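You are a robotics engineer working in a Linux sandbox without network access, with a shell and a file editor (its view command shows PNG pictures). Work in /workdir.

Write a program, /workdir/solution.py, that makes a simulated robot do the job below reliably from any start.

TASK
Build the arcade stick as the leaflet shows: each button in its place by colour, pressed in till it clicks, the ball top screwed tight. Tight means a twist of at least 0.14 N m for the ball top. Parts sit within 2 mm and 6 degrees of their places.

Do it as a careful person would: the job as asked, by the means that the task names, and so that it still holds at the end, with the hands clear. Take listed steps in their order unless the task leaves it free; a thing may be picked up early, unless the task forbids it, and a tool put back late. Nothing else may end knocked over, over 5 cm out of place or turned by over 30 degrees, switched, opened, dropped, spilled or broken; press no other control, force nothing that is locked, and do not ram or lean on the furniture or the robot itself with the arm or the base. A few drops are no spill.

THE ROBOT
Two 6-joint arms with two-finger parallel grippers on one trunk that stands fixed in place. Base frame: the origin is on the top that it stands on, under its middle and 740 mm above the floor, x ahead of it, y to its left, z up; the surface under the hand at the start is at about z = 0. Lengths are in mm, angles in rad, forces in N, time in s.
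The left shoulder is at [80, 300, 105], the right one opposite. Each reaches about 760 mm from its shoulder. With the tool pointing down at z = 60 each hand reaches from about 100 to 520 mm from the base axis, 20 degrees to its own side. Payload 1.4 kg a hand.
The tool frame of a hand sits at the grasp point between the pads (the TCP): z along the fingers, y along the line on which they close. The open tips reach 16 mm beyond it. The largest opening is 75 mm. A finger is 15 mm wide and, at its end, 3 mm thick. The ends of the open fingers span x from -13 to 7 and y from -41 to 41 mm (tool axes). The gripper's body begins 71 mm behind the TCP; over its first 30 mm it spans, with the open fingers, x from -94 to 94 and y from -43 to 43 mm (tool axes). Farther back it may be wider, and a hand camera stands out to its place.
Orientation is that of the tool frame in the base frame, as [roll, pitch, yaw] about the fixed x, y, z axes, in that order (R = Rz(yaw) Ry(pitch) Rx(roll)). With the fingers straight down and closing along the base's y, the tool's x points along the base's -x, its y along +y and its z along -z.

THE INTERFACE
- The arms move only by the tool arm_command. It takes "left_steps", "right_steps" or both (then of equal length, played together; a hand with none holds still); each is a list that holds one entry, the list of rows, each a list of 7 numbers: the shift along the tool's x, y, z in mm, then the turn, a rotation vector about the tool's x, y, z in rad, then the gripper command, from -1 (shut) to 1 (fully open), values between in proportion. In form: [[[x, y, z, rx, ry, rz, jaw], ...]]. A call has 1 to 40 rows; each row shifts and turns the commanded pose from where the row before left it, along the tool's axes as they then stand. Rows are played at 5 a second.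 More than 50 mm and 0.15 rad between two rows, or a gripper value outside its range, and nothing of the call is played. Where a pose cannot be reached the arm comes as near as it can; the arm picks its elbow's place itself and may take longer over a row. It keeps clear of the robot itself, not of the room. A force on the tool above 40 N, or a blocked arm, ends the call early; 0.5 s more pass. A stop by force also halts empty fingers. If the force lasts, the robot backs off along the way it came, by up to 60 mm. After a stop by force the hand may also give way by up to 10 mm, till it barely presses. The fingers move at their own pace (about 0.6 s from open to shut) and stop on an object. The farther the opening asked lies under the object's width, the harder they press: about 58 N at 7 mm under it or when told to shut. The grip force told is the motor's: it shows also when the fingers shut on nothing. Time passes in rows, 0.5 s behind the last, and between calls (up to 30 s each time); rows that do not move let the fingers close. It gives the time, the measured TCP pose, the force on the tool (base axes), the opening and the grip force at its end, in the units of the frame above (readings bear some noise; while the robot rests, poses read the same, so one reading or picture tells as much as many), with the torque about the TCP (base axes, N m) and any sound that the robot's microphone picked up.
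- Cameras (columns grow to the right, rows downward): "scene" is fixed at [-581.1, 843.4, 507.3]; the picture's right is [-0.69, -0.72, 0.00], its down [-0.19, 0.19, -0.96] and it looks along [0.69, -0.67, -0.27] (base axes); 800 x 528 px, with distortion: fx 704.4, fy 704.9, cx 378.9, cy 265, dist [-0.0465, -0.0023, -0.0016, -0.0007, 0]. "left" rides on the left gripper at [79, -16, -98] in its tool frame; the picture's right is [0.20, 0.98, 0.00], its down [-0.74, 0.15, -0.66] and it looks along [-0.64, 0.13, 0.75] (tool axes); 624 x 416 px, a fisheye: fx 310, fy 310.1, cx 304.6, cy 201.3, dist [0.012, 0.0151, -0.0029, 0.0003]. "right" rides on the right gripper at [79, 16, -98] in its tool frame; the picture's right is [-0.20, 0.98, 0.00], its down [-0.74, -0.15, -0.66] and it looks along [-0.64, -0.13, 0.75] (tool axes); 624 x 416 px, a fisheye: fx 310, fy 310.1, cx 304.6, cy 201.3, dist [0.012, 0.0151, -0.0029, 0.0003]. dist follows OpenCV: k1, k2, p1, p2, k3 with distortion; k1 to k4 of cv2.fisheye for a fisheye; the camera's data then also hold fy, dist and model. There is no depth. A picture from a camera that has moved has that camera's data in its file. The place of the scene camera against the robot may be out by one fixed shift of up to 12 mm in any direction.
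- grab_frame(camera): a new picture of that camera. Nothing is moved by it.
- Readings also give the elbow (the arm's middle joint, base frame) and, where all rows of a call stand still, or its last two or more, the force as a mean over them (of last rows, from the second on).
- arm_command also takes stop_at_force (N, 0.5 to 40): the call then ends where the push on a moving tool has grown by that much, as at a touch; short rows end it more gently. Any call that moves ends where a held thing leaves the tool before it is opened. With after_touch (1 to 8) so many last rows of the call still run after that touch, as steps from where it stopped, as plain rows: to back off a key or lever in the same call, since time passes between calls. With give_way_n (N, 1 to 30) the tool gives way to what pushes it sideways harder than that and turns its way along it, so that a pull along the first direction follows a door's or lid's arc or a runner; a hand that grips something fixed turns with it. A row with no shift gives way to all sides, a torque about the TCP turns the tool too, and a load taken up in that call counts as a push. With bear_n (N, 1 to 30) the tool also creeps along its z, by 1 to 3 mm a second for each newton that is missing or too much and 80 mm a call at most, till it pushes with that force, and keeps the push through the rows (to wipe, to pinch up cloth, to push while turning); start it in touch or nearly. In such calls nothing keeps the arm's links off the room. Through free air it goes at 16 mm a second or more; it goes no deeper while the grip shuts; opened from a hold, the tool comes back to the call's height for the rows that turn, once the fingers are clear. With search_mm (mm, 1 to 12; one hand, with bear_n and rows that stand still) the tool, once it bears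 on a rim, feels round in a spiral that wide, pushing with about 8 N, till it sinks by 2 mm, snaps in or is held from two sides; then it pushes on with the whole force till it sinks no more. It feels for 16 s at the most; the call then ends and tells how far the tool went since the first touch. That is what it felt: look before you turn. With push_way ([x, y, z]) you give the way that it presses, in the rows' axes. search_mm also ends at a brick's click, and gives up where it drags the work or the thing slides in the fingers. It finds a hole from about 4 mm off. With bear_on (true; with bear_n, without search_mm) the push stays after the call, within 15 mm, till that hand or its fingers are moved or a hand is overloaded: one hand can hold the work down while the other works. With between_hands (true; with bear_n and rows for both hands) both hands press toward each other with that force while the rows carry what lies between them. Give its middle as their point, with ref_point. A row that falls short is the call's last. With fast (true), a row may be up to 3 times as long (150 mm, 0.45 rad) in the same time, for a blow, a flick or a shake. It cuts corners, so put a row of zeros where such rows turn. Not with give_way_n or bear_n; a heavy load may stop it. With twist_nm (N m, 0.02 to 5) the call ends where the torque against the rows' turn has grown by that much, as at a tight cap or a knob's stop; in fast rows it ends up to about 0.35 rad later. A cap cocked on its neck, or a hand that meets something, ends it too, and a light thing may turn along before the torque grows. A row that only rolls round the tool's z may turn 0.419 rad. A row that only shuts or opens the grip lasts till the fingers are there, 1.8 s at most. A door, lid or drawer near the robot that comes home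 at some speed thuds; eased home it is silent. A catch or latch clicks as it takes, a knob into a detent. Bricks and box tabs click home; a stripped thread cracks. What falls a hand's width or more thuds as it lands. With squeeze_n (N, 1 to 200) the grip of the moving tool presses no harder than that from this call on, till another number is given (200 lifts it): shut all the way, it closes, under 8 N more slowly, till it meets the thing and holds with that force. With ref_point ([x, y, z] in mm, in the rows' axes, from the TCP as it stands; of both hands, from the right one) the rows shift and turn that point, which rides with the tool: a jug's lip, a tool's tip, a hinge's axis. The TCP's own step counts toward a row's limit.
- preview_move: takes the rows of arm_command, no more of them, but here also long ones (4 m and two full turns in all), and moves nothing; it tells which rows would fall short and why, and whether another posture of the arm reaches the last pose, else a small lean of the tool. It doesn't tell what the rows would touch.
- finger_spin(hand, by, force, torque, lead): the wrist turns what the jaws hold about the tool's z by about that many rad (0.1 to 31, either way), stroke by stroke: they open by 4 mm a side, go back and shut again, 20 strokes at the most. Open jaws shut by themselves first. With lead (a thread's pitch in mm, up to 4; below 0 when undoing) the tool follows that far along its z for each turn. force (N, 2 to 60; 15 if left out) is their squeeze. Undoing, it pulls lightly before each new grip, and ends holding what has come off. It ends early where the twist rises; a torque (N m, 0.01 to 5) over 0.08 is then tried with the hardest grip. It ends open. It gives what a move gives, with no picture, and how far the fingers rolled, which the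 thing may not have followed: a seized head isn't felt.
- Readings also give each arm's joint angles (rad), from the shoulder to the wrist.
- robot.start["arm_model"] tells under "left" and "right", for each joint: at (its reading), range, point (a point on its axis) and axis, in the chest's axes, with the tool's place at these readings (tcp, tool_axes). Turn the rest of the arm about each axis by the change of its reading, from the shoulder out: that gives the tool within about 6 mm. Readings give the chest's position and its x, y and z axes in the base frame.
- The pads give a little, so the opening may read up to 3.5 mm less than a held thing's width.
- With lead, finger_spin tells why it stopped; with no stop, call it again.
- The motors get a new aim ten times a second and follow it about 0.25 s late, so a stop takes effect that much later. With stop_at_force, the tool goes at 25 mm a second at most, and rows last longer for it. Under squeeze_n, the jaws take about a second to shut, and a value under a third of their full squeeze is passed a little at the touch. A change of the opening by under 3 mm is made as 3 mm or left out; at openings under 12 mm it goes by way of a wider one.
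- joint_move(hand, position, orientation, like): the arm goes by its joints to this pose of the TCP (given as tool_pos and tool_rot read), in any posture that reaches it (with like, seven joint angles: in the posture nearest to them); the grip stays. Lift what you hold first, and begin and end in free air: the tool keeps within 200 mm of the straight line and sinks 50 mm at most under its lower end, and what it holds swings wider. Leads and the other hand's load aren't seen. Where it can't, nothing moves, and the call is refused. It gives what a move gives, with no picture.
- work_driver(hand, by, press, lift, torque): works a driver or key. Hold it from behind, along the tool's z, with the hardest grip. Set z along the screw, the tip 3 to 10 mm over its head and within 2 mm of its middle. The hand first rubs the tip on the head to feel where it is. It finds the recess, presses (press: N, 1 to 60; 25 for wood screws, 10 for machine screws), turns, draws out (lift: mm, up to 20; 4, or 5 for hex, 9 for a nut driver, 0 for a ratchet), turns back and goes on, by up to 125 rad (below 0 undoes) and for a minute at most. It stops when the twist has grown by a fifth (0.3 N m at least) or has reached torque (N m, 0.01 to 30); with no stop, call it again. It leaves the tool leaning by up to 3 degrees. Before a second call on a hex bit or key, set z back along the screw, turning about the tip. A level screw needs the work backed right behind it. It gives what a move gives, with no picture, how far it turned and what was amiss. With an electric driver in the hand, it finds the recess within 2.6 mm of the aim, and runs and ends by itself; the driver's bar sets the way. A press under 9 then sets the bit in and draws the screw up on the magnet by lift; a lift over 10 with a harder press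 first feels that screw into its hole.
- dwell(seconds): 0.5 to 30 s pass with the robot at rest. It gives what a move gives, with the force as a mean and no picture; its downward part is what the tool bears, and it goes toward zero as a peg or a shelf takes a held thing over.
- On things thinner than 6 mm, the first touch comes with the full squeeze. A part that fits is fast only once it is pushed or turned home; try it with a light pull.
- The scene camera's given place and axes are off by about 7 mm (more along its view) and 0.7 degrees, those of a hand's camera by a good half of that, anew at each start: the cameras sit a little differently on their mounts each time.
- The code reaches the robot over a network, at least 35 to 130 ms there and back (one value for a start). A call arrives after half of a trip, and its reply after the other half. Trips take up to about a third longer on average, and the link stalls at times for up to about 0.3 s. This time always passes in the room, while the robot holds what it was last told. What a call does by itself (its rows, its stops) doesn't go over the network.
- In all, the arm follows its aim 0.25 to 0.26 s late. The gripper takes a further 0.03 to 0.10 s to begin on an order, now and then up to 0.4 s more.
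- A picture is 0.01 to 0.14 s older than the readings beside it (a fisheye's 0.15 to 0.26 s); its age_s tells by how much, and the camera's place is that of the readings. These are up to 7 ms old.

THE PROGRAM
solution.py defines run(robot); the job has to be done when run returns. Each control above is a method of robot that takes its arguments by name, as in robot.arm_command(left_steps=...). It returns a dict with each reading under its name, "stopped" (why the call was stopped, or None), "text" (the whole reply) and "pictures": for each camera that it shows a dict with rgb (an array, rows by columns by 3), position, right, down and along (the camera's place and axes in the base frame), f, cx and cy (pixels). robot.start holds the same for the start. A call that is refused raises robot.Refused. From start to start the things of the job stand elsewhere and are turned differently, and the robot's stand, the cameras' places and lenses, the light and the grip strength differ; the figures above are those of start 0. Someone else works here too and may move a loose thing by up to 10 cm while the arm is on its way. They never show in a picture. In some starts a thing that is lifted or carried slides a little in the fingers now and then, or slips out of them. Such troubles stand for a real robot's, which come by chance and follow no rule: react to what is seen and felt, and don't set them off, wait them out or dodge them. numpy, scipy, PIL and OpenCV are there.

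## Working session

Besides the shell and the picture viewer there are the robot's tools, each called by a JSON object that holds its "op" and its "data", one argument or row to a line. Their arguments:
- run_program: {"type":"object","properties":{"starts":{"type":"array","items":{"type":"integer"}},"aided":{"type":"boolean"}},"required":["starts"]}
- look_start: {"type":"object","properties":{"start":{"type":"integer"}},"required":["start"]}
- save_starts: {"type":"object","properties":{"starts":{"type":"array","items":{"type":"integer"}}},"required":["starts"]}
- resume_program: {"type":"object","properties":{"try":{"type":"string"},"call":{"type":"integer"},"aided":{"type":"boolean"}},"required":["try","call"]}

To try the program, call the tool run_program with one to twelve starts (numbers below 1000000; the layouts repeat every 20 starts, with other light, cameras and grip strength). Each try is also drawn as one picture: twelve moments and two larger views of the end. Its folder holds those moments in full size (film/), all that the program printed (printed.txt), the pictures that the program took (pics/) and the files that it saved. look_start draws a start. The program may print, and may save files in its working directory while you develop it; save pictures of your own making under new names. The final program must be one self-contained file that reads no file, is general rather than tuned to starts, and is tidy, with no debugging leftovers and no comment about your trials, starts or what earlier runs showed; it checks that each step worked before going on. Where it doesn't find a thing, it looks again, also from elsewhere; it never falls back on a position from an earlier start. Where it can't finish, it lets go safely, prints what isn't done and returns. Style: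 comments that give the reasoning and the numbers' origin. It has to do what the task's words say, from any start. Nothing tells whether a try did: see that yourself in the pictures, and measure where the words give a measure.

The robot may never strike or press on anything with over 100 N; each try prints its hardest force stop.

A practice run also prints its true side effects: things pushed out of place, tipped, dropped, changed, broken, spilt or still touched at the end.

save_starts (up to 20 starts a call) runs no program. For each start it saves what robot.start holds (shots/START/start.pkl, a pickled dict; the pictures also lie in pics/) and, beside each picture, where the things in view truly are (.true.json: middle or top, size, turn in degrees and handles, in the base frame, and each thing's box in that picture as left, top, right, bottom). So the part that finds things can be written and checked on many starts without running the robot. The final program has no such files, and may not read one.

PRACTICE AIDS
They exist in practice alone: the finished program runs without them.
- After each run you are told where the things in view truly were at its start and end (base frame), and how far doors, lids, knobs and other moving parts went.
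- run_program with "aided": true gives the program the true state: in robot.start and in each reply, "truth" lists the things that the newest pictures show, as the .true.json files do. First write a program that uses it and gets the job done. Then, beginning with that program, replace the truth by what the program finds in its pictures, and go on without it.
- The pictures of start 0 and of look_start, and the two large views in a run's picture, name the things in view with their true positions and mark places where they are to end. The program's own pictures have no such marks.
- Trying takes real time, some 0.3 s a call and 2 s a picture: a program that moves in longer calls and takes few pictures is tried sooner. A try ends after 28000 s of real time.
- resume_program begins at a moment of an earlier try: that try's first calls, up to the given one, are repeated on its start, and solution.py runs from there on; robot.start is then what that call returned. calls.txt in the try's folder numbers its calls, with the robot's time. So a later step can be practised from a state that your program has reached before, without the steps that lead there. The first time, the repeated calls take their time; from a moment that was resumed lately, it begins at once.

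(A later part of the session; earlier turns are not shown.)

```bash
cd /workdir && wc -l src/*.py && cat src/70_hand.py
```

```text
   64 src/10_geometry.py
  127 src/20_view.py
  225 src/30_arm.py
  184 src/40_case.py
  243 src/50_shapes.py
  214 src/60_bench.py
  347 src/70_hand.py
  309 src/80_job.py
 1713 total
# --------------------------------------------------------------------------------------------------
# A hand at the bench: choosing its poses, moving clear of things, and steering what it holds by sight
# --------------------------------------------------------------------------------------------------
HOVER = 32.0           # over a grasp: the fingertips are then well above the tallest part
TRAVEL_HEIGHT = 145.0  # of the TCP: a button hanging 33 mm under it passes over the shaft
PARKING_TURN = 0.3     # outward; farther, and the right wrist comes near the wall
TOUCH = 5.0            # N; a part that slides in freely raises the force read by 3 N at most
SPARE_OPENING = 15.0   # the jaws open this much wider than the part that they are to take
TIP = np.array([-2.5, 0.0, 15.5])  # the middle of the fingertips in tool axes
TIP_CORNERS = np.array([[x, y, z] for x, z in ((-10, 13.3), (5.1, 16.3)) for y in (-1, 1)])

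TURNS = np.array([frame(rot(heading * UP)) for heading in np.radians(np.arange(0, 360, 15))])
PITCHES = np.array([frame(rot(pitch * Y) @ DOWNWARD) for pitch in np.arange(-3.1, 3.15, 0.1)])
# Every way to hold a turned part, in its axes: the jaws close across its axis, at any turn and pitch.
HOLDS = (TURNS[:, None] @ PITCHES).reshape(-1, 4, 4)

# The washer's way past the sleeve's top: toward its low side and up, in mm. The sideways moves are longer
# than its play, since the wrist gives way by about 4 mm for each newton.
WASHER_WAY = ((0, 5), (4, 4), (4, 0), (-5, 0), (-4, -6), (0, -11))

Plan = namedtuple("Plan", "cost hand part axis tool direct")


def carried(tools, points):
    """Where points given in tool axes are, at each of many tool poses."""
    return points @ np.swapaxes(tools[:, :3, :3], 1, 2) + tools[:, None, :3, 3]


def above_floor(tools, opening, height):
    """The tool poses, each raised as far as it takes for its fingertips to stay at this height or above."""
    lowest = carried(tools, TIP_CORNERS * [1, opening / 2, 1])[..., 2].min(1)
    tools = tools.copy()
    tools[:, 2, 3] += np.maximum(height - lowest, 0)
    return tools


def withdrawn(tool, length):
    """The pose from which the fingers come down on this one without moving across their pads."""
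    return shifted(tool, length * unit(UP - tool[2, 1] * tool[:3, 1]))


def gripped(pose):
    """A part's pose in tool axes once the jaws have centred and squared it; its y is the tool's."""
    axis = unit(pose[:3, 2] * [1, 0, 1])
    return frame(np.c_[np.cross(Y, axis), Y, axis], pose[:3, 3] * [1, 0, 1])


class Hand(Arm):
    def __init__(self, robot, name, bench):
        super().__init__(robot, name)
        self.bench = bench
        self.kind = None              # of the part in the fingers
        self.taken = self.held = None  # its pose in tool axes when it was gripped, and when it was last seen
        self.case_error = np.eye(4)   # how the case lay off its known pose when this hand last saw it
        self.failed = []              # poses that came to nothing
        self.parked = False

    # ---- choosing poses

    def clearance(self, tools, opening, skip=None):
        """How near the hand and its load come to anything, at each tool pose."""
        edges = (([6, 3.5, 15.5], [6, 8, -12], 4), ([6, 12, -23], [6, 27, -59], 4),
                 ([-10, 3.5, 15.5], [-67, 6, -53], 8), ([-12, 8, -12], [-30, 18, -56], 4))
        finger = np.vstack([np.linspace(*edge) for edge in edges]) + opening / 2 * Y
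        body = np.vstack([50 * circle(16), 25 * circle(8), 55 * circle(8) - 100 * UP]) + [-44, 0, -71]
        camera = self.mount[:3, 3] + 22 * DIRECTIONS[::20]
        load = apply(self.held, self.kind.shape.rings(6)[[0, -1]]) if self.kind else []
        points = np.vstack([finger, finger * [1, -1, 1], body, camera, *load])
        placed = carried(tools, points)
        # The fingertips and the load are meant to come close to what is under them.
        grace = 12.0 * (norm(points[:, [0, 2]] - TIP[[0, 2]], axis=1) < 30)[:, None] * UP
        hand = np.minimum(self.bench.clearance(placed, skip), self.bench.headroom(placed + grace)).min(1)
        # The sideways wrist joint's motor does not roll with the hand; it stands out by 95 mm along its axis.
        motor = 60 * level(np.pi + self.solve(tools)[:, 5]) - WRIST_TO_TCP
        return np.minimum(hand, self.bench.clearance(carried(tools, motor[:, None]))[:, 0] - 40)

    def rate(self, tools, opening, skip, rise):
        """A cost for working at each tool pose and up to `rise` above it; infinite where it cannot be done."""
        room = np.minimum(self.room(tools), self.room(frame(place=rise * UP) @ tools))
        # A plan made with empty fingers keeps a reserve, for the part is never held quite as planned.
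        least_room, least_clear = (0.0, -1) if self.kind else (0.05, 1.5)
        clear, reached = np.full(len(tools), -np.inf), room > least_room
        if reached.any():
            clear[reached] = self.clearance(tools[reached], opening, skip)
        # The wrist is soft: the fingers give way sideways under a push unless they are right below it.
        slant = norm((tools[:, :3, :3] @ unit(WRIST_TO_TCP))[:, :2], axis=1)
        cost = 4 * np.maximum(1 - clear / 12, 0) ** 2 + np.maximum(1 - room / 0.2, 0) ** 2 + 3 * slant ** 2
        cost += 0.1 * self.solve(tools)[:, 5] ** 2
        for pose in self.failed:
            cost += 3 * self.alike(tools, pose, 25, 0.45)
        return np.where(clear > least_clear, cost, np.inf)

    @staticmethod
    def alike(tools, pose, distance, angle):
        return ((norm(tools[..., :3, 3] - pose[:3, 3], axis=-1) < distance)
                & (np.sum(tools[..., :3, :3] * pose[:3, :3], (-2, -1)) > 1 + 2 * np.cos(angle)))

    def placing(self, kind, held, seat):
        """The cost and the tool pose for offering a part, held so, to its seat on the case."""
        foot = apply(self.bench.case.pose @ self.case_error, seat)
        tools = frame(place=foot) @ TURNS @ kind.offered @ inv(held)
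        cost = self.rate(tools, 2 * kind.shape.radius + 8, foot, 12)
        rise = unit(apply(tools[0], self.mount[:3, 3]) - foot)[2]
        cost += (1 - rise) ** 2 if rise > 0.3 else np.inf  # the camera has to look down on the panel
        if kind is BALL_TOP:  # it has to be turned there, by 30 degrees either way at least
            cost = np.mean([np.roll(cost, k) for k in range(-2, 3)], 0)
        return cost.min(), tools[cost.argmin()]

    def plan(self, part, seat, loyalty):
        """The best way to take a part: so that it can go straight to its seat, or else just to move it.

        A grasp other than the one that the hand stands over has to be better by `loyalty`.
        """
        shape, axis = part.kind.shape, part.pose[:3, 2]
        opening, lying = 2 * shape.radius + SPARE_OPENING, abs(axis[2]) < 0.7
        # For a low part the tips feel for the ground, whose height the arm knows to 2 mm only.
        ground = self.bench.floor(part.place)
        lowest = ground + np.clip(part.floor + shape.foot_depth(axis) - ground - 8, -2.5, 2.5)
        best, placings = Plan(np.inf, self, part, axis, None, False), {}
        for axis in (axis, -axis) if shape is SLEEVE and lying else (axis,):  # the sleeve's ends are alike
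            pose = frame(tilt_to(axis) @ rot(lying * np.arctan2(axis[1], axis[0]) * UP), part.place)
            # The jaws square a lying part that they meet a little askew.
            grips = [frame(rot(skew * UP) @ pose[:3, :3], apply(pose, shape.grip * UP))
                     for skew in ((0, 0.25, -0.25) if lying else (0,))]
            tools = np.vstack([grip @ HOLDS @ frame(place=shape.overlap * UP - TIP) for grip in grips])
            tools = tools[(tools[:, 2, 2] < -0.55) & (np.abs(tools[:, 2, 1]) < (0.1 if lying else 0.4))]
            tools = above_floor(tools, opening, lowest)
            costs = self.rate(tools, opening, part.place, HOVER)
            costs += 5 * tools[:, 2, 1] ** 2 + 40 * (tools[:, :3, 1] @ axis) ** 2
            costs += loyalty * ~self.alike(tools, self.tool, 60, 0.09 * max(loyalty, 1) ** 0.5)
            for k in np.argsort(costs):
                if costs[k] >= best.cost:
                    break
                held = gripped(inv(tools[k]) @ pose)
                pitch = round(np.arctan2(held[0, 2], held[2, 2]), 2)
                if pitch not in placings:
                    placings[pitch] = 1.5 * self.placing(part.kind, held, seat)[0]
                # Setting it down to take it anew is a detour, the longer the less upright it gets on the way.
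                detour = 7 + 2 * held[2, 2] + (not lying) * 3
                cost = costs[k] + min(placings[pitch], detour)
                if cost < best.cost:
                    best = Plan(cost, self, part, axis, tools[k], placings[pitch] < detour)
        return best

    # ---- moving

    def lifted(self, tool):
        """The posture over a pose at travelling height, leaning outward as far as the wrist's range demands."""
        across, place = level(self.solve(tool)[0] + np.pi / 2), np.r_[tool[:2, 3], max(tool[2, 3], TRAVEL_HEIGHT)]
        leaning = [frame(rot(-lean * across) @ tool[:3, :3], place) for lean in np.arange(0, 1.2, 0.05)]
        return max(map(self.motors_for, leaning), key=lambda motors: min(self.slack(motors), 0.08))

    @staticmethod
    def folded(turn):
        """A posture with the hand drawn in and 250 mm up, above everything but the leaflet."""
        return np.array([turn, 0.0, 1.3, 1.45, 0.0, 0.0])

    def route(self, end):
        """Postures that lead up and over to a high one: straight, or drawn in if something is in the way."""
        start = self.lifted(self.tool)
        if self.bench.table is None:  # nothing is known yet, and the hands are where they started
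            return [start, self.folded(start[0]), end]
        inward = [self.folded(self.side * min(self.side * motors[0], PARKING_TURN)) for motors in (start, end)]
        tried = []
        for route in ([start, end], [start, self.folded(start[0]), self.folded(end[0]), end], [start, *inward, end]):
            passed = [self.true_tool(motors) for a, b in zip(route, route[1:]) for motors in np.linspace(a, b, 20)]
            clear = self.clearance(np.array(passed), max(self.jaw, self.opening))
            if clear.min() > min(14, clear[0] - 2, clear[-1] - 2):
                return route
            tried.append((clear.min(), route))
        return max(tried, key=lambda entry: entry[0])[1]

    def travel(self, tool):
        near = self.alike(frame(tool[:3, :3], np.r_[tool[:2, 3], self.tool[2, 3]]), self.tool, 12, 0.25)
        self.parked = False
        self.settle(tool, [] if near else self.route(self.lifted(tool)))

    def park(self):
        """Wait to the side, out of the other arm's way."""
        if not self.parked:
            self.play(self.spaced(self.route(self.folded(PARKING_TURN * self.side))))
            self.parked = True

    def survey(self, turns, nod=0.0):
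        """Views straight down from 300 mm, as the arm swings from the middle of the table to its own side."""
        for turn in turns:
            posture = np.array([self.side * turn, 0.08 - nod / 2, 1.35 + 1.5 * nod, 1.48, 0.35 * self.side, -1.4 * self.side])
            if self.tool[2, 3] < 180:
                self.play(self.spaced(self.route(self.folded(posture[0]))))
            self.jaw, self.parked = 0, False  # shut fingers hide less
            self.play(self.spaced([posture] * 3))
            self.take_reading()
            yield self.look()

    # ---- holding and steering

    def pick_up(self, kind, pose):
        """Shut the jaws on a part that lies at this pose in tool axes, and lift it."""
        low, wide = self.tool, self.jaw
        self.kind, self.held = kind, gripped(pose)
        try:
            self.set_jaw(0, kind.squeeze)
            self.check_grip()
            self.slide(shifted(low, HOVER * UP))
            self.check_grip()
        except Trouble:  # a poor hold would not last the way, so the part goes back where it lay
            if self.loaded:
                self.slide(low)
            self.release(wide - self.opening)
            self.slide(withdrawn(low, HOVER))
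            raise
        # The pads may have pushed it along the floor. That is the one way left open, since one picture
        # tells little along the line of sight.
        lying = abs((self.tool @ pose)[2, 2]) < 0.7
        self.taken = self.held
        self.taken = self.held = self.find_held(self.look(), UP if lying else X, differing)

    def find_held(self, view, way, contrast=None):
        """The held part's pose in tool axes, if it has moved mainly this way (in its own axes) since it was taken."""
        spread, starts = np.maximum(3 * way, 0.25), [np.r_[shift * way, 0, 0, 0] for shift in (-8, -4, 4, 8)]
        if self.kind in (DUST_WASHER, BALL_TOP):  # wide and plain enough for their size to tell the distance
            spread = (3, 0.25, 3)
        if self.kind is DUST_WASHER:
            starts += [np.r_[0, 0, 0, swing * Y] for swing in (-0.6, -0.3, 0.3, 0.6)]
        return outline_fit(view, self.kind, self.taken, spread, (5, 4, 3, 2, 2), contrast, starts).held

    @property
    def loaded(self):
        return bool(self.kind) and self.opening > self.kind.shape.radius and self.reading("grasp_force") > 5

    def check_grip(self):
        # The pads give by up to 3.5 mm, and a button held by its body is 3 mm thinner than its flange.
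        if not -5 < self.opening - 2 * self.kind.shape.radius < 2:
            raise Trouble(f"the jaws stand at {self.opening:.0f} mm")

    def release(self, spare):
        self.set_jaw(self.opening + spare)
        self.kind = self.held = None

    def find_case(self, view):
        """The case's pose as it appears to this hand here, the arm's errors included."""
        case, hidden = self.bench.case, finger_mask(view)
        if self.kind:
            hidden |= silhouette(view, apply(view.tool @ self.held, 1.15 * self.kind.shape.rings(16)))
        fit = case.follow(view, case.pose @ self.case_error, 0.003, hidden) or case.search(view)
        if not fit:
            raise Trouble("the panel is not to be seen")
        self.case_error = twist(step_between(case.pose, fit.case) * [1, 1, 1, 0, 0, 1])
        return fit.case

    def locate(self):
        """From a new picture: the case's pose, and the held part's pose in case axes."""
        self.check_grip()
        view = self.look()
        # Its weight or a touch may have slid it down or up between the pads.
        end_on = abs(unit(apply(inv(self.taken), self.mount[:3, 3]))[2]) > 0.85  # then that cannot be seen
        self.held = self.find_held(view, X if end_on else UP)
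        case = self.find_case(view)
        return case, inv(case) @ view.tool @ self.held

    def foot(self):
        return apply(self.locate()[1], self.kind.shape.foot)

    def steer(self, spot, tolerance):
        """Set the held part as it is to be offered, its foot at a spot in case axes; returns where the foot is."""
        for attempt in range(8):
            case, part = self.locate()
            foot = apply(part, self.kind.shape.foot)
            if attempt == 7 or attempt and norm((foot - spot) * [1, 1, 0.3]) < tolerance * (1 + 0.15 * attempt):
                return foot
            move = frame(tilt_to((part @ inv(self.kind.offered))[:3, 2]).T, spot) @ frame(place=-foot)
            self.settle(case @ move @ inv(case) @ self.tool)

    def lower(self, drops, sway=0.0):
        """Go down by each of these lengths in turn, as long as nothing bears the held part; tells if all went."""
        idle = self.push
        for k, drop in enumerate(drops):
            self.slide(shifted(self.tool, -drop * UP), *((0.6, sway) if k and sway else (2.5,)))
            if self.push - idle > TOUCH:
                return False
        return True

    def lower_onto_thread(self, drop):
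        """The ball's bore takes 3.5 mm of the shaft before the thread bears it; tells if it sank that far."""
        self.lower([drop + 5])
        return self.foot()[2] < SHAFT_HEIGHT - 2.2

    def offer(self, seat, enters, spacing):
        """Steer the held part over its seat and lower it by `enters`, which tells whether it went in.

        The picture tells least along the camera's line of sight. A part that stands on the rim is at a known
        height, which settles that; if it still does not go in, places `spacing` mm apart are tried round it.
        """
        along = unit((inv(self.bench.case.pose) @ self.tool)[:3, 0] * [1, 1, 0])
        for ahead, aside in ((0, 0), (0, 0), (1, 0), (-1, 0), (0, 1), (0, -1), (2, 0), (-2, 0)):
            foot = self.steer(seat + 5 * UP + spacing * (ahead * along + aside * np.cross(UP, along)), spacing / 3)
            top = self.tool
            if enters(foot[2] - seat[2]):
                return
            case, part = self.locate()
            sight = unit(self.held[:3, 3] - self.mount[:3, 3])
            sunk = np.clip(seat[2] - apply(part, self.kind.shape.foot)[2] - 0.5, -5, 5)
            self.taken = shifted(self.held, sight * sunk / (self.tool[2, :3] @ sight))
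            self.slide(top)
        raise Trouble("it does not go into its place")

    def work_over(self, seat, ledge):
        """Lower the tipped washer over the shaft's end, and past the sleeve's top at the height `ledge`.

        Its hole is only 1.5 mm wider than the sleeve, too little for the arm. So its low side is brought down
        well clear of the sleeve and then drawn against it, which centres the hole.
        """
        for height in ledge - np.array([1.3, 2.5, 0.3, 1.3]):
            foot = self.steer(seat + 6 * UP, 0.7)
            top, idle = self.tool, self.push
            downhill = unit((top @ self.held)[:3, 2] * [1, 1, 0])
            for out, up in WASHER_WAY:
                self.slide(shifted(top, out * downhill + (height + up - foot[2]) * UP), 2)
                if self.push - idle > TOUCH:
                    break
            if self.foot()[2] < ledge - 6:
                return
            self.slide(top, 4)
        raise Trouble("it does not pass the sleeve")

    def wind_back(self, arc, squeeze):
        """Swing the open jaws back to the first of an arc's postures, and grip."""
        self.play(self.spaced(arc[np.argmin(norm(arc - self.aim, axis=1))::-1], 45))
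        self.set_jaw(0, squeeze)

    def run_down(self, arc):
        """Turn what is between the jaws through an arc; tells whether a rising twist ended that early."""
        self.wind_back(arc, 35)  # the pads then bear 0.4 N m before they slip and walk off
        stopped = self.send(arc, twist_nm=0.2)
        self.release(SPARE_OPENING)
        return bool(stopped)

    def tighten(self, arc, torque):
        """Turn on in small steps till the twist reads this much at rest; tells whether it came to that."""
        self.wind_back(arc, 200)
        for motors in np.linspace(arc[:-1], arc[1:], 2, endpoint=False, axis=1).reshape(-1, 6)[1:]:
            self.play([motors])
            tight = self.reading("moment")[2] >= torque
            if tight:
                break
        self.release(SPARE_OPENING)
        return tight
```

```bash
cd /workdir && cat src/80_job.py
```

```text
# --------------------------------------------------------------------------------------------------
# The job
# --------------------------------------------------------------------------------------------------
# A step's seat is where the part's foot first meets the case, in case axes.
Step = namedtuple("Step", "kind seat hole")
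# As the leaflet lists them: the small buttons, the far row and the near row from the left, then the stick.
COLOURS = [WHITE, WHITE, TEAL, YELLOW, RED, PURPLE, RED, PURPLE, YELLOW, TEAL]
STEPS = ([Step(kind, HOLES[hole], hole) for hole, kind in enumerate(COLOURS)]
         + [Step(kind, SHAFT + SHAFT_HEIGHT * UP, None) for kind in (SHAFT_SLEEVE, DUST_WASHER, BALL_TOP)])

SURVEY = np.array([-1.3, -1.0, -0.7, -0.4, -0.1, 0.25])  # turns of the arm; each view overlaps the next by half
# Looks at the panel that vary every joint: x and y (to the arm's own side) in case axes, turn and pitch.
CALIBRATION = ((30, 190, -1.3, 0.4), (-60, 60, -1.5, 0.3), (-20, 60, -0.6, 0.2), (-90, 170, -0.3, 0.3),
               (-60, 0, 0, 0.3), (-20, -60, 0.6, 0.45), (-150, 40, 1.0, 0.4), (-60, 60, 1.5, -0.1))
CAP_HEIGHT = 9.0                    # over the panel, of a button that has dropped into its hole
BALL_LOOSE, BALL_HOME = 49.0, 43.0  # height of the ball's middle over the panel at the thread's two ends
TIGHT = 0.33                        # N m read: the 0.14 asked for, 0.11 for the wrist's friction, and a margin
TRIES = 9                           # for a step; turning an upside-down button over takes three


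class Job:
    def __init__(self, robot):
        self.robot, self.bench = robot, Bench()
        self.case = self.bench.case
        self.hands = [Hand(robot, name, self.bench) for name in ("left", "right")]
        self.hand = self.hands[0]  # the one at work

    def use(self, hand):
        if hand is not self.hand:
            self.hand.park()
        self.hand = hand
        return hand

    # ---- getting to know the arms and the bench

    def prepare(self):
        views, sightings = [], []

        def learn(hand, view):
            known = sum(sighting[0] is hand for sighting in sightings)
            fit = known and self.case.follow(view, self.case.pose, 0.03) or known < 4 and self.case.search(view)
            if fit:
                seen = inv(fit.case) @ view.tool
                axes = np.kron(np.eye(2), seen[:3, :3])
                sightings.append((hand, hand.aim, seen, axes.T @ inv(fit.knowledge + 1e-4 * np.eye(6)) @ axes))
                self.case.pose = fit.case if self.case.pose is None else self.case.pose
                calibrate(self.hands, self.case, sightings)

        for hand in self.hands:
            hand.find_mount(self.robot.start["pictures"][hand.name])
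            hand.park()
        for hand in self.hands:
            for view in self.use(hand).survey(SURVEY):
                views.append((hand, hand.aim, view))
                learn(hand, view)
            if self.case.pose is None:
                raise Trouble("the case is not to be seen")
            for x, y, turn, pitch in CALIBRATION:
                place = self.case.pose[:3, 3] + [x, y * hand.side, 0]
                heading = np.arctan2(*(place - hand.base)[1::-1]) + turn * hand.side
                hand.settle(hand.true_tool(hand.lifted(frame(rot(heading * UP) @ rot(-pitch * Y) @ DOWNWARD, place))))
                learn(hand, hand.look())
        views = [view.place(hand.true_tool(motors), hand.mount) for hand, motors, view in views]
        self.bench.map_out(views)
        for view in views:
            self.bench.notice(view)

    def candidates(self, kind):
        """The loose parts of a kind, each measured; those that a close look does not bear out are dropped."""
        for part in [part for part in self.bench.parts if part.kind is kind and part.match is None]:
            if not self.bench.measure(part) and norm(part.place - part.view.pose[:3, 3]) < 220:
                self.bench.parts.remove(part)
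        return [part for part in self.bench.parts if part.kind is kind]

    def search(self, kind):
        """Look over the table for a part: with each arm, and again from between the first places."""
        for turns, nod in ((SURVEY, 0), (SURVEY - 0.15, 0.2), (SURVEY, -0.15)):
            for hand in sorted(self.hands, key=lambda hand: hand is not self.hand):
                for view in self.use(hand).survey(turns, nod):
                    self.bench.notice(view, kind)
                if any(part.sure for part in self.candidates(kind)):
                    return

    # ---- fetching

    def fetch(self, step):
        """Take up a part for the step. Returns whether it is held so that it can go straight to its seat."""
        kind, view = step.kind, None
        for attempt in range(10):
            if not self.candidates(kind):
                self.search(kind)
            loyalty = 0.6 * max(attempt - 1, 1)
            plans = [hand.plan(part, step.seat, loyalty) for part in self.candidates(kind) for hand in self.hands]
            plan = min(plans, key=lambda plan: plan.cost + 30 * max(1.45 - plan.part.match, 0), default=None)
            if plan is None or plan.tool is None:
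                raise Trouble("none is to be seen where a hand can take it")
            hand, part, hover = self.use(plan.hand), plan.part, withdrawn(plan.tool, HOVER)
            hand.failed.append(plan.tool)  # till it has proved itself
            if part.view is view and hand.alike(hover, hand.tool, 2.5 + attempt / 3, 0.15 + attempt / 50):
                break
            hand.jaw = 2 * kind.shape.radius + SPARE_OPENING
            hand.travel(hover)
            view = hand.look()
            part.view, part.doubt, part.match = view, np.inf, None
            self.bench.notice(view)
            if any(norm(other.place - part.place) < 25 for other in self.candidates(kind)):
                hand.failed.pop()
        else:
            raise Trouble("it is never where it was last seen")
        hand.slide(plan.tool, 8)
        part.view = hand.look()
        self.bench.measure(part, 8)
        self.bench.parts.remove(part)
        if part.match < 0.45 and kind.coloured:
            hand.slide(hover)
            hand.failed.pop()
            raise Trouble("it has been moved")
        flipped = kind is SHAFT_SLEEVE and part.pose[:3, 2] @ plan.axis < 0
        hand.pick_up(kind, inv(hand.tool) @ part.pose @ frame(rot(flipped * np.pi * X)))
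        hand.failed.pop()
        return plan.direct

    def set_down(self, step):
        """Put the held part on a free place, as upright as can be and handy for the arm nearest its seat."""
        hand, shape = self.hand, self.hand.kind.shape
        nearest = min(self.hands, key=lambda other: norm(other.base - apply(self.case.pose, step.seat)))
        spots, skip = self.bench.spots, None
        if hand.kind is DUST_WASHER:  # lying flat it would be hard to take again
            skip = np.r_[apply(self.case.pose, RACK)[:2], RACK_HEIGHT]
            spots = skip[None]
        space = np.minimum(self.bench.clearance(spots), self.bench.headroom(spots + 55 * UP))
        awkward = sum(weight * ((norm((spots - other.base)[:, :2], axis=1) - 310) / 100) ** 2
                      for weight, other in ((1, nearest), (0.3, hand))) + np.maximum(50 - space, 0) / 3
        awkward += np.maximum(140 - spots[:, 0], 0) / 30
        best, options = np.argsort(awkward)[:30], []
        for tilt in (0, 0.2, -0.2, 1.4, -1.4, 1.8, -1.8, 2.05, -2.05, np.pi):  # near its ways to rest
            for lean in TURNS @ frame(rot(tilt * Y)):
                poses = np.array([shifted(lean, spot + shape.foot_depth(lean[:3, 2]) * UP) for spot in spots[best]])
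                tools = above_floor(poses @ inv(hand.held), hand.opening, spots[best, 2] + 1)
                costs = hand.rate(tools, hand.opening + SPARE_OPENING, skip, HOVER) + awkward[best] + 6 * abs(tilt)
                k = costs.argmin()
                if costs[k] < np.inf:  # a lying part can be stood up only from its top end
                    part = Part(hand.kind, poses[k, :3, 3], spots[best[k], 2], None, 0)
                    part.pose[:3, :3] = lean[:3, :3] @ rot((round(2 * tilt / np.pi) * np.pi / 2 - tilt) * Y)
                    onward = min(other.plan(part, step.seat, 0).cost for other in self.hands)
                    options.append((costs[k] + min(onward, 30), tools[k]))
        if not options:
            raise Trouble("there is no place to set it down")
        _, tool = min(options, key=lambda option: option[0])
        hand.travel(withdrawn(tool, HOVER))
        hand.slide(tool, 6)
        hand.release(SPARE_OPENING)
        hand.slide(withdrawn(tool, HOVER))
        self.bench.notice(hand.look())

    # ---- fitting

    def insert(self, step):
        """Put the held part into its hole or onto the shaft, and let go of it there."""
        hand, kind = self.hand, step.kind
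        cost, tool = hand.placing(kind, hand.held, step.seat)
        if cost == np.inf:
            raise Trouble("held as it is, it cannot be brought to its place")
        hand.travel(shifted(tool, 11 * UP))
        if kind is BALL_TOP:
            hand.offer(step.seat, hand.lower_onto_thread, 1.5)
            hand.release(12)
            return
        if kind is DUST_WASHER:
            hand.work_over(step.seat, SLEEVE.height)
        elif kind is SHAFT_SLEEVE:  # swayed past the step where the thread ends
            hand.offer(step.seat, lambda gap: hand.lower([gap + 6, 8], 2.5), 1.8)
        else:
            hand.offer(step.seat, lambda gap: hand.lower([gap + 6, 6]), 2.2)
        hand.release(7)
        hand.slide(shifted(hand.tool, 18 * UP))

    def in_place(self, step):
        """Whether the step's part is seen in its hole or down on the shaft."""
        hand = self.over(step.seat + 25 * UP, 50)
        view = hand.look()
        case = hand.find_case(view)
        if step.kind is BALL_TOP:
            return self.ball_height(view, case) is not None
        if step.hole is not None:
            return cap_seen(view, step.kind, case @ frame(place=step.seat + CAP_HEIGHT * UP + step.kind.shape.foot))
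        pose = inv(view.tool) @ case @ frame(place=SHAFT + 0.4 * UP - step.kind.shape.foot)
        return outline_fit(view, step.kind, pose, [0.5] * 3, (3, 2, 2)).found > 40  # of some 70 in sight

    def over(self, spot, opening):
        """Bring the fingertips of the hand that is best placed for it to a spot in case axes."""
        options = []
        for hand in self.hands:
            place = apply(self.case.pose @ hand.case_error, spot)
            tools = frame(place=place) @ HOLDS[HOLDS[:, 2, 2] < -0.7] @ frame(place=-TIP)
            cost = hand.rate(tools, opening, place, 8) + 0.1 * ~hand.alike(tools, hand.tool, 60, 0.15)
            options.append((cost.min() + 0.3 * (hand is not self.hand), hand, tools[cost.argmin()]))
        _, hand, tool = min(options, key=lambda option: option[0])
        self.use(hand).jaw = opening
        hand.travel(tool)
        return hand

    def press(self, step):
        """Press a button home with the shut fingertips, a little farther at a time, till it is heard to snap."""
        spot = step.seat + (CAP_HEIGHT + 8) * UP
        hand = self.over(spot, 0)
        miss = apply(hand.find_case(hand.look()), spot) - apply(hand.tool, TIP)
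        if norm(miss[:2]) > 2:
            hand.settle(shifted(hand.tool, miss))
            miss = np.zeros(3)
        top, snaps, idle = shifted(hand.tool, miss), hand.snaps, hand.push
        for depth in range(16, 44, 4):  # the arm is a spring of 1 to 2.5 N a mm; a button takes 6 to 24 N
            hand.slide(shifted(top, -depth * UP), 4)
            if hand.snaps > snaps or hand.push - idle > 28:
                break
        hand.slide(top)
        if hand.snaps == snaps:
            raise Trouble("no click was heard")

    def ball_height(self, view, case):
        """The height over the panel at which the ball's middle is seen on the shaft, or None."""
        pose = inv(view.tool) @ case @ frame(place=SHAFT + (BALL_LOOSE + BALL_HOME) / 2 * UP)
        fit = outline_fit(view, BALL_TOP, pose, [1, 1, 5], (14, 10, 6, 4, 3, 2, 2))
        middle = (inv(case) @ view.pose @ fit.pose)[:3, 3] - SHAFT
        sight = unit(middle + SHAFT - apply(inv(case), view.pose[:3, 3]))
        if fit.share < 0.4 or norm(middle[:2]) > 3:
            return None
        return middle[2] - sight[2] * (middle[:2] @ sight[:2]) / (sight[:2] @ sight[:2])

    def screw(self, step):
        """Screw the ball down stroke by stroke till it is both felt and seen to be home, and tighten it."""
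        reach = frame(place=BALL.overlap * UP - TIP)
        options = [(*hand.placing(BALL_TOP, inv(pitch @ reach), step.seat), hand)
                   for hand in self.hands for pitch in PITCHES[PITCHES[:, 2, 2] < -0.8]]
        _, tool, hand = min(options, key=lambda option: option[0])
        self.use(hand).jaw = 2 * BALL.radius + SPARE_OPENING
        hand.travel(shifted(tool, 15 * UP))
        grasp, arc, seated = frame(tool[:3, :3]) @ reach, None, False
        for _ in range(12):  # the thread takes six turns: 21 to 36 strokes, as the wrist's range allows
            view = hand.look()
            case = hand.find_case(view)
            height = self.ball_height(view, case)
            if height is None:
                raise Trouble("the ball has left the shaft")
            if arc is None:
                middle = frame(place=apply(case, SHAFT + (BALL_LOOSE + BALL_HOME) / 2 * UP))
                arc = [middle @ frame(rot(turn * UP)) @ grasp for turn in np.linspace(0.9, -0.9, 16)]
                arc = np.array([hand.motors_for(tool) for tool in arc if hand.room(tool) > 0.02])
                hand.settle(middle @ grasp)
            if seated and height < BALL_HOME + 1.5 and hand.tighten(arc, TIGHT):
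                return
            seated = any(hand.run_down(arc) for _ in range(6))
        raise Trouble("the ball does not get tight")

    def recover(self, step):
        """After a trouble: put down what is still held, and look over the table again."""
        hand = self.hand
        if hand.loaded:
            self.set_down(step)
        else:
            hand.kind = hand.held = None
            for view in hand.survey(SURVEY):
                self.bench.notice(view, step.kind)

    def do(self, step):
        doubtful = troubled = False
        for _ in range(TRIES):
            try:
                if troubled:
                    self.recover(step)
                troubled = False
                if not (doubtful and self.in_place(step)):
                    doubtful = self.fetch(step)
                    if not doubtful:
                        self.set_down(step)
                        continue
                    self.insert(step)
                    if step.kind is not BALL_TOP and not self.in_place(step):
                        raise Trouble("it is not seen in its place")
                if step.hole is not None:
                    self.case.filled.add(step.hole)
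                    self.press(step)
                elif step.kind is BALL_TOP:
                    self.screw(step)
                return
            except (Trouble, self.robot.Refused) as trouble:
                print(f"{step.kind.name}: {trouble}")
                troubled = True
        raise Trouble("too many tries")

    def finish(self, step):
        """Put down what is still held, and take the hands away from the work."""
        with suppress(Trouble, self.robot.Refused):
            if self.hand.loaded:
                self.set_down(step)
        with suppress(Trouble, self.robot.Refused):
            self.hand.park()


def run(robot):
    job, done = Job(robot), 0
    try:
        job.prepare()
        for done, step in enumerate(STEPS):
            job.do(step)
        print("The arcade stick is built.")
    except (Trouble, robot.Refused) as trouble:
        print(f"Stopped: {trouble}. Not done: {', '.join(step.kind.name for step in STEPS[done:])}.")
    job.finish(STEPS[done])
```

```bash
cd /workdir && cat src/10_geometry.py src/30_arm.py
```

```text
from collections import namedtuple
from contextlib import suppress

import cv2
import numpy as np
from scipy.spatial.transform import Rotation

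# --------------------------------------------------------------------------------------------------
# Geometry. Poses are 4 x 4 matrices, lengths are mm and angles rad.
# --------------------------------------------------------------------------------------------------
X, Y, UP = np.eye(3)
DOWNWARD = np.diag([-1.0, 1.0, -1.0])  # the tool's axes with the fingers straight down
inv, norm = np.linalg.inv, np.linalg.norm


def unit(v):
    return v / np.maximum(norm(v, axis=-1, keepdims=True), 1e-9)


def rot(vector):
    return cv2.Rodrigues(np.asarray(vector, float))[0]


def frame(rotation=np.eye(3), place=(0, 0, 0)):
    pose = np.eye(4)
    pose[:3, :3], pose[:3, 3] = rotation, place
    return pose


def apply(pose, points):
    return np.asarray(points, float) @ pose[:3, :3].T + pose[:3, 3]


def shifted(pose, shift):
    return frame(pose[:3, :3], pose[:3, 3] + shift)


def twist(step):
    """The pose that a shift and a rotation vector stand for."""
    return frame(rot(step[3:6]), step[:3])


def step_between(a, b):
    """The shift and rotation vector, in a's axes, that lead from pose a to pose b."""
    step = inv(a) @ b
    return np.r_[step[:3, 3], Rotation.from_matrix(step[:3, :3]).as_rotvec()]


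def angle_between(a, b):
    return np.arctan2(norm(np.cross(a, b)), np.dot(a, b))


def tilt_to(axis):
    """The least rotation that takes UP to the axis."""
    return rot(unit(np.cross(UP, axis) + 1e-8 * X) * angle_between(UP, axis))


def level(heading):
    heading = np.asarray(heading, float)
    return np.stack([np.cos(heading), np.sin(heading), 0 * heading], -1)


def circle(count):
    return level(np.arange(count) * 2 * np.pi / count)
# --------------------------------------------------------------------------------------------------
# The arm
# --------------------------------------------------------------------------------------------------
# Link sizes, reduced from robot.start["arm_model"]: a turning base, three pitch joints in one plane,
# a sideways wrist joint, and the roll, whose axis passes 44 mm in front of the TCP.
SHOULDER_OUT, UPPER_ARM, FOREARM, FOREARM_CRANK, WRIST_DROP = 20.0, 264.0, 252.2, 0.2402, 74.0
WRIST_TO_TCP = np.array([44.0, 0.0, 166.3])
FULL_OPENING = 75.0

# Corners of one finger in tool axes (y from its pad), triangulated from the hand cameras: the outer
# side from root to tip, the two ends of the tip, and the root of the sloping front edge.
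FINGER = np.array([[5.5, 27.1, -58.6], [5.4, 7.6, -11.7], [5.1, 2.7, 16.3], [5.1, -0.5, 14.5],
                   [-10.1, -0.3, 11.6], [-67.0, 3.4, -52.6]])


class Trouble(Exception):
    """A step did not work; the text says what was seen or felt."""


class Arm:
    """One arm. Its motors' angles are read; its links lie off them by offsets and sag that are fitted here."""

    def __init__(self, robot, name):
        self.robot, self.name, self.reply = robot, name, robot.start
        self.side = 1 if name == "left" else -1
        model = robot.start["arm_model"][name]
        self.base = np.array(model["point"][0]) * [1, 1, 0] + [0, 0, robot.start["chest position"][2]]
        limits = np.array(model["range"], float)[[0, 1, 3, 4, 5, 6]]
        limits[0] = np.sort(-self.side * limits[0])
        limits[2, 0] = FOREARM_CRANK + 0.35  # the elbow keeps off its stretched posture
        limits[4] -= np.pi / 2
        self.limits = limits
        self.errors = np.zeros(18)  # joint offsets, sag per N m, and the shift and tilt of the arm's foot
        self.mount = np.eye(4)      # the camera in tool axes
        self.aim = self.read()      # where the motors are taken to be
        self.lead = np.zeros(6)     # how far their command runs ahead of that, to make up for friction
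        self.jaw = FULL_OPENING
        self.snaps = 0              # how many have been heard during this arm's moves

    # ---- kinematics

    def chain(self, q):
        """The tool's pose, and each joint's axis and a point on it."""
        out, across = level(q[0]), level(q[0] + np.pi / 2)
        points = [self.base, self.base + SHOULDER_OUT * out]
        for length, lean in ((UPPER_ARM, q[1]), (FOREARM, q[1] + q[2] - FOREARM_CRANK), (WRIST_DROP, sum(q[1:4]))):
            points.append(points[-1] + length * (np.sin(lean) * out + np.cos(lean) * UP))
        wrist = rot(q[0] * UP) @ rot((sum(q[1:4]) - np.pi) * Y) @ rot(q[4] * X)
        tool = wrist @ rot(q[5] * UP) @ DOWNWARD
        axes = [UP, across, across, across, wrist[:, 0], wrist[:, 2]]
        return frame(tool, points[-1] + tool @ WRIST_TO_TCP), np.array(axes), np.array(points + points[-1:])

    def solve(self, tools):
        """The joint angles for tool poses, elbow up; the elbow is stretched for those too far away."""
        axes = tools[..., :3, :3]
        x, y, z = np.moveaxis(tools[..., :3, 3] - axes @ WRIST_TO_TCP - self.base, -1, 0)
        turn = np.arctan2(y, x)
        m = np.stack([level(turn), level(turn + np.pi / 2), 0 * level(turn) + UP], -2) @ axes @ DOWNWARD
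        pitch = np.arctan2(m[..., 0, 2], m[..., 2, 2])
        out, up = np.hypot(x, y) - SHOULDER_OUT + WRIST_DROP * np.sin(pitch), z + WRIST_DROP * np.cos(pitch)
        cosine = (out ** 2 + up ** 2 - UPPER_ARM ** 2 - FOREARM ** 2) / (2 * UPPER_ARM * FOREARM)
        bend = np.arccos(np.clip(cosine, -1, 1))
        shoulder = np.arctan2(out, up) - np.arctan2(FOREARM * np.sin(bend), UPPER_ARM + FOREARM * np.cos(bend))
        elbow = bend + FOREARM_CRANK
        return np.stack([turn, shoulder, elbow, np.pi + pitch - shoulder - elbow,
                         -np.arcsin(np.clip(m[..., 1, 2], -1, 1)), np.arctan2(m[..., 1, 0], m[..., 1, 1])], -1)

    def weight_torques(self, q):
        """N m that the arm's own weight puts on the joints. Rough masses do: the sag is fitted."""
        tool, axes, points = self.chain(q)
        centres = np.array([(points[1] + points[2]) / 2, (points[2] + points[3]) / 2, points[4],
                            apply(tool, [-44, 0, -130]), apply(tool, [-35, 0, -80])])
        weights = np.array([14.5, 9.5, 4.5, 4.0, 7.0]) * (np.arange(5) >= np.arange(6)[:, None] - 1)
        levers = weights @ centres - weights.sum(1)[:, None] * points
        return (axes[:, 1] * levers[:, 0] - axes[:, 0] * levers[:, 1]) / 1000

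    def stand(self, errors):
        """The move that takes the whole arm from where it should stand to where it does."""
        return frame(place=self.base) @ twist(errors[12:]) @ frame(place=-self.base)

    def true_tool(self, motors, errors=None):
        errors = self.errors if errors is None else errors
        links = motors + errors[:6] + errors[6:12] * self.weight_torques(motors)
        return self.stand(errors) @ self.chain(links)[0]

    def motors_for(self, tool):
        links = self.solve(inv(self.stand(self.errors)) @ tool)
        motors = links - self.errors[:6]
        return motors - self.errors[6:12] * self.weight_torques(motors)

    def slack(self, motors):
        """How far the nearest joint is from its limit."""
        return np.minimum(motors - self.limits[:, 0], self.limits[:, 1] - motors).min(-1)

    def room(self, tools):
        """The slack at many tool poses at once, the sag left out."""
        return self.slack(self.solve(inv(self.stand(self.errors)) @ tools) - self.errors[:6])

    # ---- readings

    def reading(self, key):
        return np.array(self.reply[f"{self.name}_{key}"], float)

    def read_tool(self):
        return frame(Rotation.from_euler("xyz", self.reading("tool_rot")).as_matrix(), self.reading("tool_pos"))

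    def read(self):
        return self.solve(self.read_tool())

    @property
    def tool(self):
        return self.true_tool(self.aim)

    @property
    def opening(self):
        return float(self.reading("gripper_width"))

    @property
    def push(self):
        """The upward force on the tool, give or take 2 N of the joints' friction."""
        return self.reading("wrist_force")[2]

    def look(self):
        picture = self.robot.grab_frame(camera=self.name)["pictures"][self.name]
        return View(picture, self.opening).place(self.tool, self.mount)

    def find_mount(self, picture):
        """The camera sits some mm off its given place; the outline of the open fingers tells where."""
        view = View(picture, self.opening)
        axes = Rotation.from_matrix(np.transpose([picture[k] for k in ("right", "down", "along")])).as_matrix()
        guess = inv(frame(axes, picture["position"])) @ self.read_tool()
        points, tangents, facing = [], [], []
        for sign in (1, -1):
            corners = (FINGER + view.opening / 2 * Y) * [1, sign, 1]
            sides = [sign * Y, sign * Y, UP, -sign * Y, -sign * Y]
            for a, b, count, side in zip(corners, corners[1:], (12, 10, 2, 4, 14), sides):
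                for share in np.linspace(0.12, 0.88, count) if count > 2 else (0.4, 0.6):
                    points.append(a + share * (b - a))
                    tangents.append(unit(b - a))
                    facing.append(side)
        edges = np.array(points), np.array(tangents), np.array(facing), brighter
        fit = Fit(view, lambda pose: edges, guess, [8] * 3 + [0.01] * 3, (16, 14, 10, 6, 4, 2, 2))
        self.mount = inv(fit.pose)
        return fit.share > 0.7

    # ---- motion

    def send(self, path, **options):
        """Play one row for each set of motor angles; returns why that ended early, or None."""
        commands = [self.aim + self.lead, *np.clip(np.array(path) + self.lead, *self.limits.T)]
        poses = [self.chain(q)[0] for q in commands]
        jaw = 2 * self.jaw / FULL_OPENING - 1
        rows = [[*map(float, step_between(a, b)), jaw] for a, b in zip(poses, poses[1:])]
        self.reply = self.robot.arm_command(**{f"{self.name}_steps": [rows]}, **options)
        self.snaps += "snap" in self.reply["text"] or "click" in self.reply["text"]
        reason = self.reply["stopped"] or ("out of reach" if "out of reach" in self.reply["text"] else None)
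        self.aim, self.lead = (self.read(), np.zeros(6)) if reason else (commands[-1] - self.lead, self.lead)
        return reason

    def play(self, path, **options):
        """Follow a path of any length. An arm that is stopped on it backs off along the way it came."""
        trail = np.array([self.aim, *path])
        for first in range(0, len(path), 40):
            reason = self.send(path[first:first + 40], **options)
            if reason:
                if "left the tool" in reason:  # the jaws would go on to shut on whatever is near
                    self.jaw = 50
                    self.send([self.aim])
                reached = np.argmin(norm(trail[:first + 41] - self.aim, axis=1))
                self.send(self.spaced(trail[max(reached - 2, 0):max(reached, 1)][::-1]))
                raise Trouble(f"the {self.name} arm stopped: {reason}")

    def spaced(self, postures, pace=36.0):
        """Rows through the postures, straight in joint space, with at most `pace` mm of travel in each."""
        path, last = [], self.aim
        for q in postures:
            if self.slack(q) < -0.05:
                raise Trouble(f"a pose is out of the {self.name} arm's reach")
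            poses = [self.chain(last + share * (q - last))[0] for share in np.linspace(0, 1, 5)]
            steps = np.array([step_between(a, b) for a, b in zip(poses, poses[1:])])
            # A turn counts as its arc at 330 mm, the ratio of a row's limits (50 mm, 0.15 rad).
            length = 4 * max(norm(steps[:, :3], axis=1).max(), 330 * norm(steps[:, 3:], axis=1).max())
            count = int(length / pace) + 1
            path += [last + (q - last) * (k + 1) / count for k in range(count)]
            last = q
        return path

    def slide(self, tool, pace=10.0, sway=0.0):
        """Go straight to a tool pose at `pace` mm a row, swaying on the way by up to `sway` mm.

        The sway runs mostly along the pads, the way in which the hand's camera judges places worst.
        """
        start = self.tool
        step = step_between(start, tool)
        count = int(max(norm(step[:3]), 330 * norm(step[3:])) / pace) + 1
        shortfall = self.aim - self.motors_for(start)
        oval = sway * np.c_[np.cross(start[:3, 1], UP), 0.35 * start[:3, 1], UP]
        path = [self.motors_for(shifted(start @ twist(share * step), np.sin(np.pi * share) * oval @ level(0.75 * k)))
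                + shortfall for k, share in enumerate(np.linspace(0, 1, count + 1)[1:])]
        if min(map(self.slack, path)) < -0.03:
            raise Trouble(f"a line leaves the {self.name} arm's reach")
        self.play(path + path[-1:])  # a row more, since pictures are a fifth of a second old

    def settle(self, tool, route=()):
        """Come down on a pose with every joint turning the way it turns in a further descent.

        Friction and play leave each joint up to 0.01 rad behind its command. Ending every approach
        alike makes that lag repeat, so what one picture shows can be corrected by the next approach.
        """
        goal = self.motors_for(tool)
        back = goal - self.motors_for(shifted(tool, -8 * UP))
        back[[0, 4, 5]] = 0.014, -0.024, 0.024
        back[1:4] = np.sign(back[1:4]) * np.maximum(np.abs(back[1:4]), [0.012, 0.016, 0.022])
        away = np.clip(goal + back, *self.limits.T)
        self.play(self.spaced([*route, away]) + [goal + (away - goal) * share for share in (1, 0.6, 0.3, 0.12, 0, 0)])
        self.take_reading()

    def take_reading(self):
        self.aim, self.lead = self.read(), self.aim + self.lead - self.read()
        if np.abs(self.lead).max() > 0.035:  # more than friction explains: the robot has set the command anew
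            self.lead = np.zeros(6)

    def set_jaw(self, opening, squeeze=200):
        self.jaw = float(np.clip(opening, 0, FULL_OPENING))
        self.play([self.aim], squeeze_n=squeeze)
```

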